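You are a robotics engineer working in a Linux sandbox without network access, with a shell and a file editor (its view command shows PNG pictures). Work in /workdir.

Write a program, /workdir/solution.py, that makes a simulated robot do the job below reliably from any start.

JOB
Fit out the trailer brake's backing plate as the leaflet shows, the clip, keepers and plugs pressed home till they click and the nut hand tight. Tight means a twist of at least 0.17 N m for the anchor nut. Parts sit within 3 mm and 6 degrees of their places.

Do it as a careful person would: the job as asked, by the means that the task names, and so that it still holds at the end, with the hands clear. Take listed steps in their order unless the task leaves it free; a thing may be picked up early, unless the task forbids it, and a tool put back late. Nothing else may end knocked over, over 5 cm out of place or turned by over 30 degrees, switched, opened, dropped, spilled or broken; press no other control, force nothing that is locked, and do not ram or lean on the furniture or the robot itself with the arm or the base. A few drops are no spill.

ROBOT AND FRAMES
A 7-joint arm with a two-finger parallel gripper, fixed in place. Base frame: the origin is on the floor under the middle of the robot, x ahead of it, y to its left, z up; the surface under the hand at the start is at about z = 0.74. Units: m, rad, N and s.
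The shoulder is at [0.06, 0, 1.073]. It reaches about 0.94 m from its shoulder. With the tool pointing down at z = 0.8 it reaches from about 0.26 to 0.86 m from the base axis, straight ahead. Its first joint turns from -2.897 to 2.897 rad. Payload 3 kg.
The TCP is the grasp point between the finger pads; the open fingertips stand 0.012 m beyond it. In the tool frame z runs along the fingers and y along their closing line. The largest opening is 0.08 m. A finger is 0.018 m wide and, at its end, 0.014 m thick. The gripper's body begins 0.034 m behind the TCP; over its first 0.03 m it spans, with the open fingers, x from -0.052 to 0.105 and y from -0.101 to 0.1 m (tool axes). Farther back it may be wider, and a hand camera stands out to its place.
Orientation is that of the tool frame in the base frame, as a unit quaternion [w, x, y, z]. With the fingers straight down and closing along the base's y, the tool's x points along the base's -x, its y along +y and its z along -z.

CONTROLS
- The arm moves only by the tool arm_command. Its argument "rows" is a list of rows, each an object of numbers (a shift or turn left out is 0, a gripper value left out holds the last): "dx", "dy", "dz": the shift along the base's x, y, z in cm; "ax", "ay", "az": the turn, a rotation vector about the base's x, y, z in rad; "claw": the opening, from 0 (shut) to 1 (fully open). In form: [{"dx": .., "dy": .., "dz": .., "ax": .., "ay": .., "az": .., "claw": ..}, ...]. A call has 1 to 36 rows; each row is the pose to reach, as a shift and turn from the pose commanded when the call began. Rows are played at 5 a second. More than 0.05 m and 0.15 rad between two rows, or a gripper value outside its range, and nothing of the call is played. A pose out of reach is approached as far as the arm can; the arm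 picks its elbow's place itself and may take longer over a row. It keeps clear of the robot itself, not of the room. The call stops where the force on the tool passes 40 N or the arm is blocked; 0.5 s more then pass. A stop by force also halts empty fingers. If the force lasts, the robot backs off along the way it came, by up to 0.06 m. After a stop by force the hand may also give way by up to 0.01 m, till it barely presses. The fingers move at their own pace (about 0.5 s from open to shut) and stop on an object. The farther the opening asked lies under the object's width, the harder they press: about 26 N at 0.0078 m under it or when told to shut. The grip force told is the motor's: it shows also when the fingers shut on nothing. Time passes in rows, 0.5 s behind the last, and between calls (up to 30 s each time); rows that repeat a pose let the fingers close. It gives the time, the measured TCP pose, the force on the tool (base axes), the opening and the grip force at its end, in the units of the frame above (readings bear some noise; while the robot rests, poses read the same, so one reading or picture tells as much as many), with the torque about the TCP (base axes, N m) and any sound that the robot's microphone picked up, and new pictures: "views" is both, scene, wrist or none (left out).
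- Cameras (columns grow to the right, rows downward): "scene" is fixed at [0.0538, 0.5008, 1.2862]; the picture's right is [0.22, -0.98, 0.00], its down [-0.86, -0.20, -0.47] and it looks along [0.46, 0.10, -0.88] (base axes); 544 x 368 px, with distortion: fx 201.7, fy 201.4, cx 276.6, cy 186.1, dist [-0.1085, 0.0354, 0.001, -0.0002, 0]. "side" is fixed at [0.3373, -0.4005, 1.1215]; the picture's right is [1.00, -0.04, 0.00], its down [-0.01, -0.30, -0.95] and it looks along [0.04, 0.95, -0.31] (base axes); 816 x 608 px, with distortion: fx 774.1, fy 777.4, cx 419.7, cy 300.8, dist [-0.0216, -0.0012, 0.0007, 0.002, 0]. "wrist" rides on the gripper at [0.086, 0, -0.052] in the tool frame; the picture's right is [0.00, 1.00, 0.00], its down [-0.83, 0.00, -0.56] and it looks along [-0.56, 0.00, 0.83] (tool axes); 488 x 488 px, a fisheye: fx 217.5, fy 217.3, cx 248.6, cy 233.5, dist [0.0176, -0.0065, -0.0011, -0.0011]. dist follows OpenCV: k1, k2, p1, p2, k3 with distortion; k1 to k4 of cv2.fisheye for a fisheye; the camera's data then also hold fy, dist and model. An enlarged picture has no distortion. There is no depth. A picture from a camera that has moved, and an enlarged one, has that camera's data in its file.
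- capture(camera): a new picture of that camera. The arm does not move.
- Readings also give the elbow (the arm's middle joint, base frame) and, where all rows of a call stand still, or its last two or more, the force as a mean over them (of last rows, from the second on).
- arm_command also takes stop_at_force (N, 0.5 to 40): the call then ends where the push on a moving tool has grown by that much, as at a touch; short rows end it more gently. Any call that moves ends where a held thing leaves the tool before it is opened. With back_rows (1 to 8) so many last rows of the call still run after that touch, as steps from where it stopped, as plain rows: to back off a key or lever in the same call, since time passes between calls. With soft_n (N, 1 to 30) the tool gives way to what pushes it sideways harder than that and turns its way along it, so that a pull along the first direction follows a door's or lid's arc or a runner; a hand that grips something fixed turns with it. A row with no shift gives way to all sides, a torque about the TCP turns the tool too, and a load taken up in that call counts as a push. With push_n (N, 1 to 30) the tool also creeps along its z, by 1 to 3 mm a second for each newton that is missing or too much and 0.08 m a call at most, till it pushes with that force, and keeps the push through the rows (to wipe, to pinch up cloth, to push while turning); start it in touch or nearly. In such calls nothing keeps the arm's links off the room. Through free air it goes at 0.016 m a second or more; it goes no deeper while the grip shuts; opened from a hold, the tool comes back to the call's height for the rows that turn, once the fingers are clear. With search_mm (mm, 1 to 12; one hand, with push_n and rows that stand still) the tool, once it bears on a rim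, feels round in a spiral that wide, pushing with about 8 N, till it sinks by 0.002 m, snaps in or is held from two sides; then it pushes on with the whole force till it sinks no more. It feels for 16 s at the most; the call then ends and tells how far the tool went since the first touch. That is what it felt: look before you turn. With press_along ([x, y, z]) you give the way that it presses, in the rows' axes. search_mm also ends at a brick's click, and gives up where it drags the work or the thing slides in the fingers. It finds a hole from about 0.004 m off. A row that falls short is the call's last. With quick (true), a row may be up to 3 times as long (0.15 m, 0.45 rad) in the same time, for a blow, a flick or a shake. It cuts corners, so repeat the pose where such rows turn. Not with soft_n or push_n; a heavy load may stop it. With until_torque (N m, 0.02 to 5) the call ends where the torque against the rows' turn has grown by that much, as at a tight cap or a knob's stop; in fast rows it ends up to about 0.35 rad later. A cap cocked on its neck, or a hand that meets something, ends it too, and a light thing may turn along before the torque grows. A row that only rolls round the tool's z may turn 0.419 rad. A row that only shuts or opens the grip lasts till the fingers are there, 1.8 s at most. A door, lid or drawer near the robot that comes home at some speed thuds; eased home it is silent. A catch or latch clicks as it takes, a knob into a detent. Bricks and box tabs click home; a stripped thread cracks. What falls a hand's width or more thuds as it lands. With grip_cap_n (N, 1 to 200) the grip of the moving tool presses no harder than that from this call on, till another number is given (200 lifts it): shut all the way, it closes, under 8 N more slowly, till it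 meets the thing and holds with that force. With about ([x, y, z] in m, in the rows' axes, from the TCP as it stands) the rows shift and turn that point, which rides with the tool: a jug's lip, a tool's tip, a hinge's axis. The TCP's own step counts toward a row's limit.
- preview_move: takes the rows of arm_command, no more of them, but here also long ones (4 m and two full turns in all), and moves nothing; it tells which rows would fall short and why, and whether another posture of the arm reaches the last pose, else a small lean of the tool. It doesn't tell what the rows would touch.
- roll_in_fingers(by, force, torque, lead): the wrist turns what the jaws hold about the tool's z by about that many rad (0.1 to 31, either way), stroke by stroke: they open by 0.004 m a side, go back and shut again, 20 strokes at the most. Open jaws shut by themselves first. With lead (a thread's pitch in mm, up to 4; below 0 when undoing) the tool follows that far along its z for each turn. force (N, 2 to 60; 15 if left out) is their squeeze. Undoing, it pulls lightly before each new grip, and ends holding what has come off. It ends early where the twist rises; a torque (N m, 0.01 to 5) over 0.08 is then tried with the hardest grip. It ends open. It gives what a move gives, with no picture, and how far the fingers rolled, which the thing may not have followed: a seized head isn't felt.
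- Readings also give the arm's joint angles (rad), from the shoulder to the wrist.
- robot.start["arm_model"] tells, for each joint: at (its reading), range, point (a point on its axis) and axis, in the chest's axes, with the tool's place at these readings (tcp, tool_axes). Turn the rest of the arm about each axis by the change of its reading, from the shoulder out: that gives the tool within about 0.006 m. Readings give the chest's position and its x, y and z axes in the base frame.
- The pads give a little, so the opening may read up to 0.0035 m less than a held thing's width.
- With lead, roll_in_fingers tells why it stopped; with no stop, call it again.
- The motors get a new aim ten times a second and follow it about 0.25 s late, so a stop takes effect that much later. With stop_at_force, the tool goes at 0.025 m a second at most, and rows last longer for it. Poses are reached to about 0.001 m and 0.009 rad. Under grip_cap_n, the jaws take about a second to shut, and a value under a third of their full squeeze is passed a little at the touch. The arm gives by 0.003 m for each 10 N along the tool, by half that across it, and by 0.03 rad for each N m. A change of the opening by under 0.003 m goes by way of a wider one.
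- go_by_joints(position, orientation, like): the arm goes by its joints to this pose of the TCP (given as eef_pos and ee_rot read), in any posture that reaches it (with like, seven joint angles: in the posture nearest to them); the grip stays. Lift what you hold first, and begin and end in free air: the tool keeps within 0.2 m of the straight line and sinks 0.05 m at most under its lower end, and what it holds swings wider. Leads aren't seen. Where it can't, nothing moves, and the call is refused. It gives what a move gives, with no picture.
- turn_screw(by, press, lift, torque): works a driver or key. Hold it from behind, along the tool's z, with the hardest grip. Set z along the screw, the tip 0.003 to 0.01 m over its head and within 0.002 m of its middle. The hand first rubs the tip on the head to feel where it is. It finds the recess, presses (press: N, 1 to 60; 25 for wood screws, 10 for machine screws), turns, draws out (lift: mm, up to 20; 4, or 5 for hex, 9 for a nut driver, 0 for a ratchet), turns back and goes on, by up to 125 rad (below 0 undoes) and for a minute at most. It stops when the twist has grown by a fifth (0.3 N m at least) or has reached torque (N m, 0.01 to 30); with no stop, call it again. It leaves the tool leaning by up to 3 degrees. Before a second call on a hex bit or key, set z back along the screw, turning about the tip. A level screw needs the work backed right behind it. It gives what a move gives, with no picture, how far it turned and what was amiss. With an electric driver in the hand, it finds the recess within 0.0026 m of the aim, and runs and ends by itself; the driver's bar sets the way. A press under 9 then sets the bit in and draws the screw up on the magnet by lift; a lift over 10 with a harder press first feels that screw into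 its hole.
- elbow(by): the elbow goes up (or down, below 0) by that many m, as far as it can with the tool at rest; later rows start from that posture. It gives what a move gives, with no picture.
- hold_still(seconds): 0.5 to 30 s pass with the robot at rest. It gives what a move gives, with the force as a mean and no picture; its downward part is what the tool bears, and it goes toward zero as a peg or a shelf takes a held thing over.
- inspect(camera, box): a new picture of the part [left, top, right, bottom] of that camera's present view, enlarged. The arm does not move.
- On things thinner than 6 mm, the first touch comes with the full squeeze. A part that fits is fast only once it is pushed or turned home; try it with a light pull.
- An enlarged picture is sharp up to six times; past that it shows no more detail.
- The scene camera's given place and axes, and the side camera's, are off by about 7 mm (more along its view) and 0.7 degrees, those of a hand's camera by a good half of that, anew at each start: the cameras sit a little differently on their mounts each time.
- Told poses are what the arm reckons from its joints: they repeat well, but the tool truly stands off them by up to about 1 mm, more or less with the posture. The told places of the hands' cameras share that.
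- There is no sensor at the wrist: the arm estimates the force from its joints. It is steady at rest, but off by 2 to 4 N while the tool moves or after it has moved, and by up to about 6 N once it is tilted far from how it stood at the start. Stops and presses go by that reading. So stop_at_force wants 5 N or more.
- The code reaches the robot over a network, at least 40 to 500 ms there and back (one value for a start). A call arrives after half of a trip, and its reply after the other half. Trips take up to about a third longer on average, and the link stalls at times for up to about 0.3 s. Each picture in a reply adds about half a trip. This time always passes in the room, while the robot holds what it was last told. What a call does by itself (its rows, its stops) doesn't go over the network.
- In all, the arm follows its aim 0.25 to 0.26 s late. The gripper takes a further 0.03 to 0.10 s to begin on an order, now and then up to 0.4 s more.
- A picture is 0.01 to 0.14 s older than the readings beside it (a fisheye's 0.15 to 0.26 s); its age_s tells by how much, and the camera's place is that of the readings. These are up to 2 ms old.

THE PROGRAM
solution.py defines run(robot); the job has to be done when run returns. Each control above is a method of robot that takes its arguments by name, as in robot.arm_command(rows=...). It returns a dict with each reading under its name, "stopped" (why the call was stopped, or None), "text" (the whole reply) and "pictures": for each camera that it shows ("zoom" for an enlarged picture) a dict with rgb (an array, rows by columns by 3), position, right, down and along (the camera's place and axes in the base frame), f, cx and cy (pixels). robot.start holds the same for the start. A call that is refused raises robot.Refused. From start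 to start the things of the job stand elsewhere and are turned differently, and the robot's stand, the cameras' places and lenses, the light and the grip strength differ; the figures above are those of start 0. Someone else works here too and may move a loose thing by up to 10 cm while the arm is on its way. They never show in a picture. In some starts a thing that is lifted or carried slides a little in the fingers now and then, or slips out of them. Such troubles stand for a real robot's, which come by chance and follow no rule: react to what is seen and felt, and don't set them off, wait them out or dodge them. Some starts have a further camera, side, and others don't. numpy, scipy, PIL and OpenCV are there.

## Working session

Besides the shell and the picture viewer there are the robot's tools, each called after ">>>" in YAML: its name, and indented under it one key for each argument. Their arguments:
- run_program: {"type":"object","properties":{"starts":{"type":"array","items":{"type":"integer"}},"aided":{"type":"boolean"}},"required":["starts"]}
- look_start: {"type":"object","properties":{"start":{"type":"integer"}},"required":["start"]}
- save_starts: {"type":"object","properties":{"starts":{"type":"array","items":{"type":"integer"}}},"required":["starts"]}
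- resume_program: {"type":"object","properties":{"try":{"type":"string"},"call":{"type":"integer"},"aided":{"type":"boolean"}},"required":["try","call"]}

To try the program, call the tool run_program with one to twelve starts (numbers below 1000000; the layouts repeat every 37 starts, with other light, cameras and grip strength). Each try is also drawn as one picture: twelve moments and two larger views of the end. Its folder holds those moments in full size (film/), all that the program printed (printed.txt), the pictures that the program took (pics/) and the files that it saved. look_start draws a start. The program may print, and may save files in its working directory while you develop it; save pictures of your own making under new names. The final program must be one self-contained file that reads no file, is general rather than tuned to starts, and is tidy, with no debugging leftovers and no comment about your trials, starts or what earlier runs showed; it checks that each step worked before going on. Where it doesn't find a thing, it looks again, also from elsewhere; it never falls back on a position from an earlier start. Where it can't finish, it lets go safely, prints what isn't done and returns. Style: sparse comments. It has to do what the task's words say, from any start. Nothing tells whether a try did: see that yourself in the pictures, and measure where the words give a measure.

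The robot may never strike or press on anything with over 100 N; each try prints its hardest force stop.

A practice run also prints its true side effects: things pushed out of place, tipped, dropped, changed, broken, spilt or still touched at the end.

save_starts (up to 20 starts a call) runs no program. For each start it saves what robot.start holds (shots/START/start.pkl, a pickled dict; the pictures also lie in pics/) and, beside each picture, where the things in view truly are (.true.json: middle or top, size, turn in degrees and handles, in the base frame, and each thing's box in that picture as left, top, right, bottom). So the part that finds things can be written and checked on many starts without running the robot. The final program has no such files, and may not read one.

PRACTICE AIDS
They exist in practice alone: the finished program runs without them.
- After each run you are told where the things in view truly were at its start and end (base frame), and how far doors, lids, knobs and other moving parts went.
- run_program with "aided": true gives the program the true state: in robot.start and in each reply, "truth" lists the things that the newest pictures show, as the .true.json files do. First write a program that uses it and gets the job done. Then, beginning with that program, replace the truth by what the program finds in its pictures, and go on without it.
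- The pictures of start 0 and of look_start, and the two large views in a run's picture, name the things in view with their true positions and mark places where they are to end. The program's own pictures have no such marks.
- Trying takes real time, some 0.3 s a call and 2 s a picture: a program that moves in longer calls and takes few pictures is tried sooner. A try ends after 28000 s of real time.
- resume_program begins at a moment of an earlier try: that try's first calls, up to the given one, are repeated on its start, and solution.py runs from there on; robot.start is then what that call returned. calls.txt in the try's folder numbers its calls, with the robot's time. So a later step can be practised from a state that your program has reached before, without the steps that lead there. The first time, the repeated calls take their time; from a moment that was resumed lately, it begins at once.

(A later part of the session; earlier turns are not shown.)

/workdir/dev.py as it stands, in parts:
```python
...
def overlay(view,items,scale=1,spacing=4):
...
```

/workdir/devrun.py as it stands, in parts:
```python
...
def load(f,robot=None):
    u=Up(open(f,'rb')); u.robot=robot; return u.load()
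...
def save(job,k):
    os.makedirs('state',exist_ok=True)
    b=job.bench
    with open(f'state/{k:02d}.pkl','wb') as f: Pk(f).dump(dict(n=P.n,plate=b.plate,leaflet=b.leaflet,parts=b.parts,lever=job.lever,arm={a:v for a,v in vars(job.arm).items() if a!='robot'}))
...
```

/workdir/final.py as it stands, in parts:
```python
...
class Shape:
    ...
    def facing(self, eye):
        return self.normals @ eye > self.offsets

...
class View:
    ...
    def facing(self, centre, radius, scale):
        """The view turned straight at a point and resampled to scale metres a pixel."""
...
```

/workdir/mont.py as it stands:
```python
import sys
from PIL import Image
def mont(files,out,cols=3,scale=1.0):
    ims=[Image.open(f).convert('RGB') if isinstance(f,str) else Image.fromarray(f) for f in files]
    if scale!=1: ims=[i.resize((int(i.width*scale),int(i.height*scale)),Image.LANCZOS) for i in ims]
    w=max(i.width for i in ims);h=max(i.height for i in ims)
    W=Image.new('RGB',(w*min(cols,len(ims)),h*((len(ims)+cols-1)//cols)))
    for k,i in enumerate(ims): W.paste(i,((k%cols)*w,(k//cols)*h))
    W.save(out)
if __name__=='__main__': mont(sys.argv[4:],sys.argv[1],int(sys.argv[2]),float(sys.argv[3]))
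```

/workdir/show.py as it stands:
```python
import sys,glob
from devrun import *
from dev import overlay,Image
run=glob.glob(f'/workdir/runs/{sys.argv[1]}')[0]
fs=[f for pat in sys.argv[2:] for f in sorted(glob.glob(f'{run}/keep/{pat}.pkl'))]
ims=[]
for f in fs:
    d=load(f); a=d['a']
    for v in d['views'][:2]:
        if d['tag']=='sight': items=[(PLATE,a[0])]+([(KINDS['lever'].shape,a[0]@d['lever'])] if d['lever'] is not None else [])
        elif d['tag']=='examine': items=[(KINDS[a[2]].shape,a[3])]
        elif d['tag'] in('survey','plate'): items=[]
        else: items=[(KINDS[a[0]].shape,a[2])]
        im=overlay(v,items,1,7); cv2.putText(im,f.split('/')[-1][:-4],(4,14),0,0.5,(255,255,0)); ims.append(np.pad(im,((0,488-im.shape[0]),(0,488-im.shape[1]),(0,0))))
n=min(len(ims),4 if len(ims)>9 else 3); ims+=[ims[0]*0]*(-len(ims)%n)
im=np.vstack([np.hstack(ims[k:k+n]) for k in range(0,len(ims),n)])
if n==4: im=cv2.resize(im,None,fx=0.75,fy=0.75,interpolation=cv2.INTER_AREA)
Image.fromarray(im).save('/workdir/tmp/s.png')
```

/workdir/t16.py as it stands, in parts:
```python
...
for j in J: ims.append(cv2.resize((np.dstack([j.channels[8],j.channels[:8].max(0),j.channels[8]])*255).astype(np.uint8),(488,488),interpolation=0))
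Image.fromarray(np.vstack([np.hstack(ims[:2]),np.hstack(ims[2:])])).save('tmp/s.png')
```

```bash
cd /workdir && python3 summ.py '018_start2[6-9]' 130;  python3 summ.py '018_start3[1-6]' 130; tail -qn1 runs/018*/log.txt | cut -c1-80
```

```text
##### runs/018_start26
12  313 522 pregrasp 0.02 shift [-0.5 -0.1 -0.6] astray 0.85 tool tilt 8.00 hold [0.0 -0.0 4.0] open 24.90
12  313 522 no take True
12  317 529 examine red spring [('red spring', (0.03))] moved [8.9 -0.5 -0.4] tilt 63.30 gap -0.10
12  338 548 stock 17 wash
16  452 738 inserted [0.2 -0.1 8.8 -2.6 -2.8 4.8] stopped in row 10: the force on the tool changed by as much as was asked
16  453 796 rolled 15 [0.2 -0.4 5.9 14.4 -0.3 708.8] None
16  454 854 rolled 15 [0.4 -0.2 4.3 23.5 7.5 1399.0] None
16  455 922 rolled 25 [-0.0 -0.9 4.4 -8.4 15.7 -1388.5] None
16  456 940 rolled -2 [1.0 -0.0 4.6 16.3 9.6 610.3] None
16  457 954 rolled 25 [0.2 -0.4 4.4 0.6 15.9 -1380.1] the twist at the wrist rose to the torque asked for
16  460 957 check 0.20 0.57 [0.1 -0.4 0.3 0.1 -0.0 -3.6]
##### runs/018_start27
10  297 488 inserted [0.1 -0.2 1.6 0.3 -2.2 1.3] None [0.0 0.1 2.0]
16  422 684 inserted [-0.1 0.1 8.6 -6.5 -6.8 0.0] stopped in row 9: the force on the tool changed by as much as was asked
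16  423 742 rolled 15 [0.7 -0.1 5.7 1.3 -0.1 690.3] None
16  424 800 rolled 15 [0.8 -0.1 2.4 13.1 2.7 1385.2] None
16  425 861 rolled 25 [0.2 -1.0 0.6 8.8 -13.9 1745.4] the twist at the wrist rose to the torque asked for
16  428 864 check 0.20 0.58 [0.7 0.2 0.4 0.5 -0.1 62.1]
##### runs/018_start28
1  68 102 in hand 0.74 [-0.0 0.3 -0.0 -0.1 158.8 0.0] 20.40
1  75 112 inserted [0.1 -0.2 1.8 4.0 1.0 -5.8] None [0.5 3.5 1.1]
3  118 175 inserted [-0.1 -0.3 8.9 -1.9 -2.2 4.4] stopped in row 8: the force on the tool changed by as much as was asked
13  322 508 pregrasp 0.04 shift [-0.4 -0.7 -0.5] astray 0.91 tool tilt 0.00 hold [0.0 -0.0 8.6] open 29.90
13  322 508 no take True
14  346 546 examine keeper [('keeper', (0.06))] moved [-2.1 -6.9 5.8] tilt 90.00 gap 0.01
14  366 560 stock 17 wash
16  427 654 inserted [-0.1 -0.1 9.0 4.2 3.7 -0.1] stopped in row 10: the force on the tool changed by as much as was asked
16  428 705 rolled 15 [-0.5 -0.2 6.7 -11.3 2.2 -2447.5] None
16  429 766 rolled 15 [-0.0 0.5 5.5 -16.1 -10.6 -1742.7] None
16  430 848 rolled 25 [-0.0 0.2 6.6 -19.5 -9.5 -1344.7] the twist at the wrist rose to the torque asked for
16  433 851 check 0.18 0.55 [-0.1 0.6 0.7 0.4 -0.1 -15.4]
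##### runs/018_start29
1  66 104 in hand 0.95 [0.0 0.1 0.3 0.2 -143.8 0.1] 20.90
4  144 230 take failed [0.9 -0.4 0.2 1.8 2.8 0.4] None
4  145 232 no take True
4  155 252 take failed [0.3 -0.1 -0.2 -4.4 -1.0 -6.6] None
4  156 254 no take True
4  169 279 drawn 15.81 [-0.2 0.8 7.9 -11.6 -13.7 4.9] stopped in row 5: the force on the tool changed by as much as was asked
4  177 294 pregrasp 0.53 shift [-2.2 -0.4 -0.5] astray 1.97 tool tilt 4.70 hold [-0.0 -121.7 35.2] open 15.00
4  182 302 in hand 0.83 [-0.4 0.5 5.8 -1.7 -20.7 10.4] 7.80
5  205 347 drawn 12.69 [-0.1 -0.0 -0.1 7.4 1.5 0.7] None 8.00
16  504 833 inserted [0.0 -0.3 9.2 -0.7 -0.3 -5.4] stopped in row 10: the force on the tool changed by as much as was asked
16  505 883 rolled 15 [0.5 0.1 6.7 14.0 -11.7 -2444.9] None
16  506 941 rolled 15 [0.0 -0.2 2.7 14.0 -23.9 -1744.7] None
16  507 1002 rolled 25 [-0.1 -1.8 1.5 -2.5 -16.9 -1270.6] the twist at the wrist rose to the torque asked for
##### runs/018_start31
3  104 157 no take False
3  124 172 stock 17 clip
3  129 191 no take False
3  129 191 nudge (True, array([ 0.02106605, -59.99999537, -0.01058484]), 17.2)
3  134 208 nudge down [-0.8 0.8 0.3 -2.3 -0.7 3.1] None
3  135 212 nudge along [-44.8 -44.7 -0.0 -2.7 1.7 6.3] None
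3  140 222 examine clip [('clip', (0.17)), ('plug', (0.05)), ('seat', (0.21)), ('nut', (0.25))] moved [-18.2 -12.7 6.1] tilt 90.00 g
3  160 236 stock 17 grey
16  519 848 inserted [-0.1 0.2 8.6 -1.6 1.4 -1.8] stopped in row 9: the force on the tool changed by as much as was asked
16  520 897 rolled 15 [0.5 0.1 5.4 38.7 -23.4 -2443.2] None
16  521 954 rolled 15 [-0.0 0.2 2.8 26.2 -30.2 -1740.6] None
16  522 1032 rolled 25 [-0.0 0.2 0.7 -22.2 11.5 1820.0] the twist at the wrist rose to the torque asked for
16  525 1035 check 0.20 0.54 [-0.1 -0.3 0.3 0.0 0.2 -14.7]
##### runs/018_start32
0  52 81 inserted [-0.1 -0.0 3.7 -0.9 -1.5 -2.2] stopped in row 20: the force on the tool changed by as much as was asked
0  53 83 inserted [0.1 0.3 3.7 -0.9 -1.5 -2.2] stopped in row 5: the force on the tool changed by as much as was asked
0  56 86 in hand 0.75 [-0.3 0.2 3.6 1.4 6.3 12.2] 19.10
1  87 135 check 0.29 0.33 [0.7 -0.5 0.2 0.3 0.4 -0.0]
1  91 142 examine green spring [('green spring', (0.51))] moved [1.7 -2.0 -0.0] tilt 0.00 gap -0.00
14  374 600 take failed [0.6 -0.1 0.1 -2.2 -1.8 1.8] None
14  375 602 no take True
14  379 608 examine keeper [('keeper', (0.01))] moved [-12.4 -6.6 6.7] tilt 116.00 gap 0.10
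14  399 623 stock 17 wash
16  470 747 travel failed stopped in row 11: the held thing left the tool
16  471 749 lost nut [197.5 -16.4 67.9]
16  492 766 stock 17 nut 
16  511 797 inserted [0.4 0.2 9.0 1.2 -0.0 -1.8] stopped in row 9: the force on the tool changed by as much as was asked
16  512 846 rolled 15 [0.4 0.6 6.8 -4.6 24.1 -2441.0] None
16  513 904 rolled 15 [0.1 0.6 4.1 -15.1 22.1 -1734.5] None
16  514 978 rolled 25 [-0.7 0.3 4.7 1.9 6.2 779.1] the twist at the wrist rose to the torque asked for
##### runs/018_start33
10  265 446 inserted [0.4 0.0 25.1 1.1 4.4 -5.1] stopped in row 10: the force on the tool changed by as much as was asked
16  421 792 rolled 15 [0.2 0.5 4.2 13.3 7.6 700.4] None
16  422 850 rolled 15 [0.6 0.2 0.4 24.2 15.4 1394.1] None
16  423 892 rolled 25 [0.7 0.3 -1.6 12.5 11.5 640.4] the twist at the wrist rose to the torque asked for
##### runs/018_start34
0  52 77 inserted [-0.1 -0.1 21.1 5.6 -1.1 -0.9] stopped in row 8: the force on the tool changed by as much as was asked
0  53 80 inserted [-0.2 0.2 3.9 -8.8 -0.6 0.9] stopped in row 14: the force on the tool changed by as much as was asked
3  148 239 inserted [0.4 -0.4 9.3 -0.0 0.3 5.0] stopped in row 8: the force on the tool changed by as much as was asked
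3  149 240 inserted [0.1 0.2 8.3 -1.8 -3.8 -0.6] stopped in row 6: the force on the tool changed by as much as was asked
16  474 824 rolled 15 [0.5 0.8 5.0 34.6 1.1 -2437.8] None
16  475 874 rolled 15 [0.1 1.2 1.9 -17.4 1.2 1396.6] None
16  476 940 rolled 25 [-0.9 1.0 1.2 2.4 9.9 -327.5] the twist at the wrist rose to the torque asked for
##### runs/018_start35
3  134 232 pregrasp 0.33 shift [0.6 -0.2 -0.3] astray 0.72 tool tilt 15.00 hold [3.4 -0.0 5.9] open 26.00
3  193 352 inserted [0.8 -0.6 8.9 4.1 -4.4 -0.2] stopped in row 8: the force on the tool changed by as much as was asked
5  228 421 in hand 0.82 [-0.3 -0.3 2.6 6.0 -9.4 8.7] 8.10
10  349 615 inserted [-0.4 0.1 1.9 -3.2 -3.9 0.1] None [-0.9 1.0 3.6]
16  554 996 inserted [-0.0 -0.1 8.9 -1.6 3.7 -2.6] stopped in row 10: the force on the tool changed by as much as was asked
16  555 1046 rolled 15 [-0.2 -0.2 6.7 13.2 -16.1 -2443.9] None
16  556 1104 rolled 15 [-0.2 -0.3 4.2 4.0 -21.9 -1748.6] None
16  557 1158 rolled 25 [0.1 0.3 3.1 -11.7 -11.7 -699.1] the twist at the wrist rose to the torque asked for
##### runs/018_start36
13  339 680 travel failed stopped in row 11: the held thing left the tool
13  340 682 lost keeper [214.9 -71.4 55.3]
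13  361 706 stock 17 wash
16  457 899 inserted [-0.2 0.1 8.6 1.4 3.6 -4.5] stopped in row 9: the force on the tool changed by as much as was asked
16  458 948 rolled 15 [-0.6 0.2 4.8 20.8 -9.9 -2435.7] None
16  459 1006 rolled 15 [-0.3 0.2 1.5 32.0 -12.5 -1741.5] None
16  460 1072 rolled 25 [-0.3 0.9 0.6 -18.3 -10.5 1761.9] None
16  461 1089 rolled -2 [-1.3 -0.3 1.1 33.8 -2.3 -2508.1] None
16  462 1103 rolled 25 [-0.6 -0.3 0.6 -13.4 -9.3 1763.2] the twist at the wrist rose to the torque asked for
1158  2248 done
 460   957 done
 428   864 done
 433   851 done
 510  1005 done

 525  1035 done
 517   981 done
 426   896 done
 479   943 done
 560  1161 done
 465  1107 done
```

```bash
cd /workdir && cat > t21.py <<'E'
import sys,glob
from devrun import *
from dev import overlay,Image
ims=[]
for s in sys.argv[2:]:
    f=sorted(glob.glob(f'runs/{sys.argv[1]}_start{s}/keep/*_check.pkl'))[-1]; d=load(f); v=d['views'][0]; a=d['a']
    v=v.facing(a[1][:3,3],0.03,0.06/400); im=overlay(v,[(KINDS['nut'].shape,a[2])],1,12)[:400,:400].copy(); cv2.putText(im,s+' '+a[0],(4,14),0,0.5,(255,255,0)); ims.append(im)
n=3; ims+=[ims[0]*0]*(-len(ims)%n)
Image.fromarray(np.vstack([np.hstack(ims[k:k+n]) for k in range(0,len(ims),n)])).save('tmp/s.png')
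E
rm -f tmp/*.png; python3 t21.py 018 26 28 32 35 27 33
```

```text
(no output)
```

View /workdir/tmp/s.png

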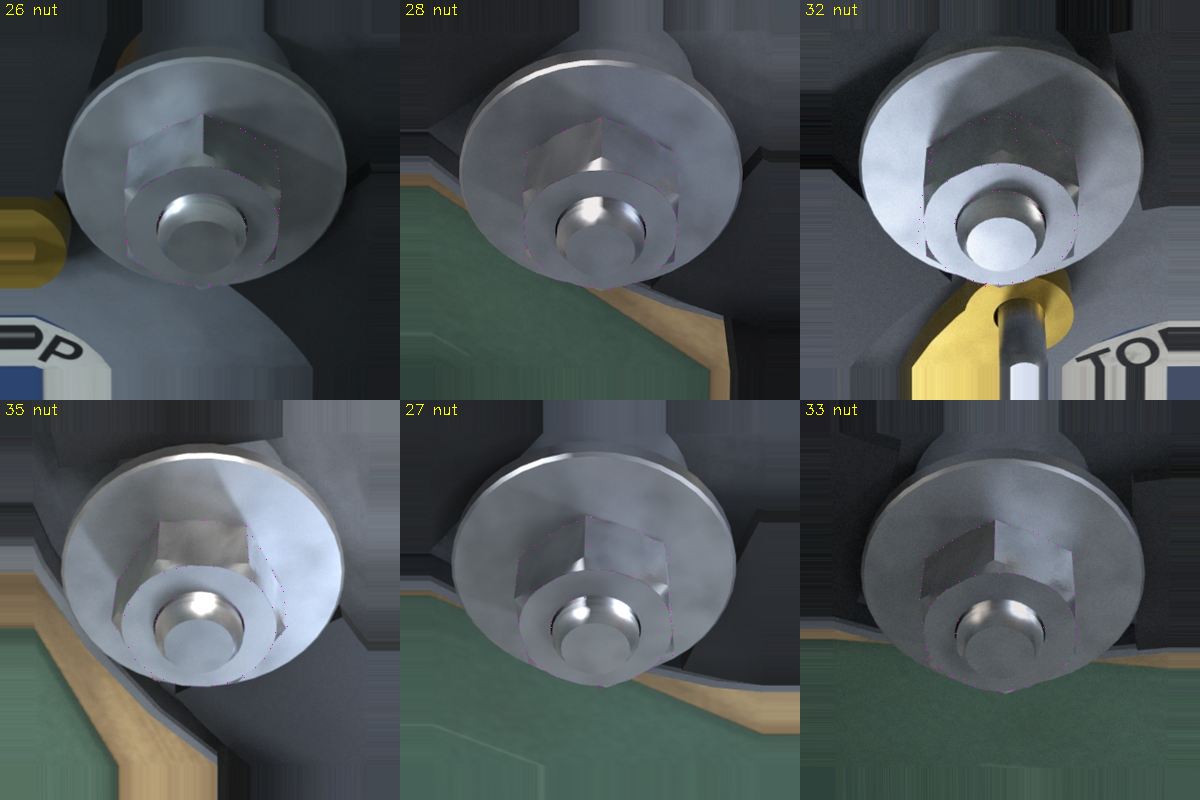

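```bash
cd /workdir && head -2 runs/018_start30/log.txt | cut -c1-700; sed -n '/===== 9/,/on plate/p' runs/018_start30/log.txt | cut -c1-130; rm -f tmp/s.png; python3 show.py 018_start30 '03[3-4]*_check' '0354_sight' '0355_sight' '0362_check' '0366_examine' '0368*' '0372*'; ls runs/018_start30/keep | sed -n '/033/,/038/p' | tr '\n' ' '
```

```text
  34    39 plate [533.7 343.2 761.0] [3.1 2.4 -5.9 6.4 -6.6 5.1] True
  34    39 stock 16 grey shoe [339.9 79.7] 2 q0.83; brown shoe [-336.3 34.4] 1 q0.76; lever [-186.4 44.6] 1 q0.74; magnet [175.7 -111.1] 168 q0.47; adjuster [300.5 -136.6] 90 q0.67; keeper [172.2 172.8] 0 q0.62; keeper [371.8 -118.5] 0 q0.61; red spring [53.6 172.6] 0 q0.82; red spring [252.4 -70.4] 0 q0.74; green spring [-203.0 -75.8] 0 q0.70; seat [215.4 113.2] 0 q0.74; plug [45.0 -192.2] 0 q0.70; nut [233.2 -182.9] 36 q0.56; seat [167.9 113.0] 0 q0.55; plug [304.4 -95.2] 0 q0.53; clip [-258.6 372.8] 100 q0.46
 318   493 ===== 9 seat cpu 62.24
 322   501 examine seat [('seat', (0.67)), ('nut', (0.32))] moved [-0.7 0.9 1.3] tilt 0.00 gap 1.30
 324   503 pregrasp 0.80 shift [-0.0 0.8 -0.3] astray 0.65 tool tilt 0.00 hold [-0.0 -0.0 10.6] open 29.90
 327   508 gripped [0.4 -0.1 0.6 2.8 -3.0 5.8] 20.70 21.90 [0.9 1.4 1.2]
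 329   510 in hand 0.77 [0.1 -0.1 0.3 0.2 6.7 0.0] 20.70
 329   510 level 0.04 0.04
 331   514 in hand 0.86 [-0.0 -0.6 -0.1 -0.1 13.3 0.0] 20.70
 332   514 plate moved [-2.8 2.1 -0.0 0.0 -0.0 -1.7] 0.48 0.81
 334   516 in hand 0.84 [0.0 -0.2 0.0 0.0 2.5 0.0] 20.70
 335   516 sight [0.1 -0.2 -0.2 0.4 -0.2 0.9]
 336   518 aligned [-0.2 0.1 -0.1 1.0 0.8 -0.6] early 0
 337   522 inserted [0.7 0.3 1.4 2.2 -1.8 -3.2] None [0.8 0.1 2.0]
 340   526 check 0.45 0.93 [-0.0 -0.0 0.2 1.1 1.4 0.0]
 340   526 ===== 10 seat cpu 65.35
 344   533 examine seat [('seat', (0.79)), ('nut', (0.35))] moved [-0.6 1.8 0.9] tilt 0.00 gap 0.95
 346   536 pregrasp 0.74 shift [-0.3 -0.6 -0.2] astray 0.54 tool tilt 0.00 hold [0.0 0.0 10.6] open 29.90
 349   541 gripped [-0.2 0.8 0.8 -4.2 -0.8 -3.9] 20.70 21.90 [1.5 0.9 0.8]
 351   543 in hand 0.72 [-0.1 -0.1 -0.3 0.0 0.2 -0.0] 20.70
 351   543 level 0.05 0.05
 353   547 in hand 0.71 [-0.0 -0.0 -0.0 0.2 1.2 0.0] 20.70
 354   547 sight [2.4 1.3 0.1 -1.6 -0.3 1.6]
 357   551 aligned [0.2 -0.1 0.5 3.5 -2.4 2.4] early 0
 358   554 inserted [-0.1 -0.5 20.7 3.5 -2.4 2.4] stopped in row 12: the force on the tool changed by as much as was asked; the co
 359   557 inserted [0.3 -0.5 2.1 -0.7 8.1 -3.9] None [2.1 -4.4 7.2]
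 362   560 check -0.00 0.19 [0.1 -0.1 -0.1 0.1 0.1 0.0]
 366   570 examine seat [('seat', (0.33))] moved [2.0 1.9 1.7] tilt 0.00 gap 1.99
 368   573 pregrasp 0.25 shift [0.4 0.3 -0.6] astray 0.66 tool tilt 0.00 hold [0.0 -0.0 10.6] open 29.90
 368   573 no take True
 372   580 examine seat [('seat', (0.1))] moved [4.4 -7.2 22.0] tilt 90.00 gap -18.54
 396   610 examine seat [('seat', (0.26)), ('nut', (0.2))] moved [-9.5 -4.0 1.2] tilt 71.60 gap 0.87
 404   621 on plate [-31.7 -116.4 11.5] 70.40 0.37
0331_inhand.pkl 0334_inhand.pkl 0335_sight.pkl 0340_check.pkl 0344_examine.pkl 0346_pregrasp.pkl 0351_inhand.pkl 0353_inhand.pkl 0354_sight.pkl 0362_check.pkl 0366_examine.pkl 0368_pregrasp.pkl 0372_examine.pkl 0392_survey.pkl 0396_examine.pkl 0404_plate.pkl 0408_examine.pkl 0413_examine.pkl 0418_examine.pkl 0423_examine.pkl 0443_survey.pkl 0447_examine.pkl 0454_plate.pkl 0458_examine.pkl 0462_examine.pkl 0466_examine.pkl 0470_examine.pkl 0491_survey.pkl 0496_examine.pkl 
```

```bash
cd /workdir && grep -h "sight\|plate moved" runs/018_start30/log.txt | cut -c1-100; for r in runs/01[478]_start*; do echo ${r#runs/} $(head -1 $r/log.txt | cut -c18-) $(grep -c "plate moved" $r/log.txt) $(grep pregrasp $r/log.txt | awk '{for(i=1;i<NF;i++) if($i=="astray"){s+=$(i+1);n++}} END{printf "astray %.2f",s/n}'); done; ls runs/018_start30/pics | head -30 | tr '\n' ' '
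```

```text
  69   115 plate moved [1.2 -2.7 -0.2 0.0 0.0 1.6] 0.51 0.61
  72   118 sight [0.0 -0.1 -0.3 1.6 3.0 -0.1]
  93   150 sight [-0.3 1.0 0.2 0.8 -0.4 -0.9] post [-0.5 -60.5 0.0]
 142   223 sight [0.8 0.0 -0.2 0.1 1.0 -2.1] post [-0.7 -60.1 0.0]
 187   284 sight [0.5 0.2 -0.2 0.3 1.0 -0.9] post [-1.2 -59.4 0.0]
 206   318 sight [-1.8 0.2 -1.7 0.8 1.3 -0.5]
 234   367 plate moved [3.3 1.4 -0.1 0.0 -0.0 18.0] 0.62 0.68
 237   370 sight [-1.1 0.2 1.0 0.0 1.1 -4.9]
 259   409 plate moved [-3.4 1.4 0.4 0.0 -0.0 -19.6] 0.48 0.76
 262   411 sight [0.3 -0.3 0.2 -0.5 -1.9 -0.5]
 285   446 sight [1.0 -1.0 0.0 -1.1 0.3 -0.7]
 308   480 plate moved [1.3 -3.7 -0.0 0.0 0.0 -0.3] 0.50 0.70
 311   482 sight [0.2 0.7 0.3 0.6 0.4 0.0]
 332   514 plate moved [-2.8 2.1 -0.0 0.0 -0.0 -1.7] 0.48 0.81
 335   516 sight [0.1 -0.2 -0.2 0.4 -0.2 0.9]
 354   547 sight [2.4 1.3 0.1 -1.6 -0.3 1.6]
014_start1 [605.5 342.0 760.5] [2.2 -2.7 -10.6 -1.6 0.1 1.7] True 0 astray 0.53
014_start10 [569.4 308.6 760.8] [1.2 -0.5 4.6 3.2 5.6 -0.2] True 0 astray 0.36
014_start11 [569.4 309.0 760.9] [-1.3 -0.2 3.8 1.8 -7.1 -5.6] True 0 astray 0.28
014_start12 [571.5 377.2 761.0] [-0.2 -1.9 0.3 4.3 -0.3 3.5] True 0 astray 0.39
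014_start13 [605.7 341.9 760.7] [0.5 1.4 -1.8 -1.9 -4.6 -4.6] True 0 astray 0.53
014_start14 [497.9 308.6 759.9] [-0.5 0.6 6.0 1.9 -5.6 -11.1] True 0 astray 0.30
014_start19 [568.6 165.7 761.0] [-0.9 2.5 -4.1 7.9 -6.1 -2.0] True 0 astray 0.36
014_start2 [569.4 307.3 761.7] [-0.8 1.4 -3.4 1.1 -7.9 -0.3] True 0 astray 0.42
014_start5 [605.2 130.0 759.7] [2.2 -2.3 1.6 -2.4 0.8 2.7] True 0 astray 0.37
014_start6 [392.4 483.2 760.6] [4.3 2.4 0.1 3.8 1.3 -4.7] True 0 astray 0.37
014_start7 [463.1 484.0 760.1] [0.7 -2.9 3.1 5.4 2.9 -3.5] True 0 astray 0.43
014_start9 [392.2 344.9 761.0] [-0.8 -0.9 11.6 1.4 4.1 3.7] True 0 astray 0.43
017_start17 [569.7 378.0 760.4] [0.2 0.3 -7.8 4.3 -0.0 -3.0] True 0 astray 0.30
017_start18 [604.3 201.0 760.8] [-4.2 2.5 4.8 -0.4 -0.5 6.2] True 0 astray 0.38
017_start23 [569.3 378.3 760.5] [-1.0 -4.7 7.4 9.5 -3.6 4.9] True 0 astray 0.30
017_start24 [568.5 165.5 761.1] [0.5 0.3 -5.0 2.0 4.3 -6.1] True 0 astray 0.33
018_start25 [392.1 343.1 759.0] [2.3 0.3 3.5 1.3 3.4 -1.1] True 0 astray 0.52
018_start26 [533.1 201.6 760.5] [-2.2 1.6 0.7 2.2 -1.1 -6.8] True 0 astray 0.53
018_start27 [532.5 271.7 761.7] [2.2 0.9 -9.8 -2.7 5.3 2.3] True 0 astray 0.38
018_start28 [497.4 237.1 759.9] [3.4 -3.8 6.0 5.7 6.5 2.2] True 0 astray 0.60
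018_start29 [534.8 343.1 760.8] [3.0 -3.1 6.4 -1.6 0.9 4.1] True 0 astray 0.59
018_start30 [533.7 343.2 761.0] [3.1 2.4 -5.9 6.4 -6.6 5.1] True 5 astray 1.08
018_start31 [322.4 484.8 760.1] [2.9 -2.6 5.2 0.4 3.0 2.4] True 0 astray 0.47
018_start32 [392.8 413.4 760.0] [-2.5 4.6 0.1 4.2 -5.5 7.8] True 0 astray 0.37
018_start33 [321.4 483.1 761.4] [3.7 1.8 -10.5 8.7 -1.5 -8.2] True 0 astray 0.33
018_start34 [533.8 272.8 760.0] [-7.1 -0.4 -10.6 0.3 0.4 -2.6] True 0 astray 0.57
018_start35 [392.1 343.5 760.1] [0.9 4.1 7.7 -0.4 -1.6 -0.5] True 0 astray 0.52
018_start36 [569.9 166.7 761.2] [1.2 2.9 0.7 -5.8 -3.8 2.8] True 0 astray 0.29
000_scene.json 000_scene.png 000_side.json 000_side.png 000_wrist.json 000_wrist.png 002_wrist.json 002_wrist.png 005_zoom.json 005_zoom.png 007_zoom.json 007_zoom.png 010_zoom.json 010_zoom.png 012_zoom.json 012_zoom.png 015_zoom.json 015_zoom.png 017_zoom.json 017_zoom.png 020_wrist.json 020_wrist.png 021_zoom.json 021_zoom.png 022_zoom.json 022_zoom.png 024_wrist.json 024_wrist.png 025_zoom.json 025_zoom.png 
```

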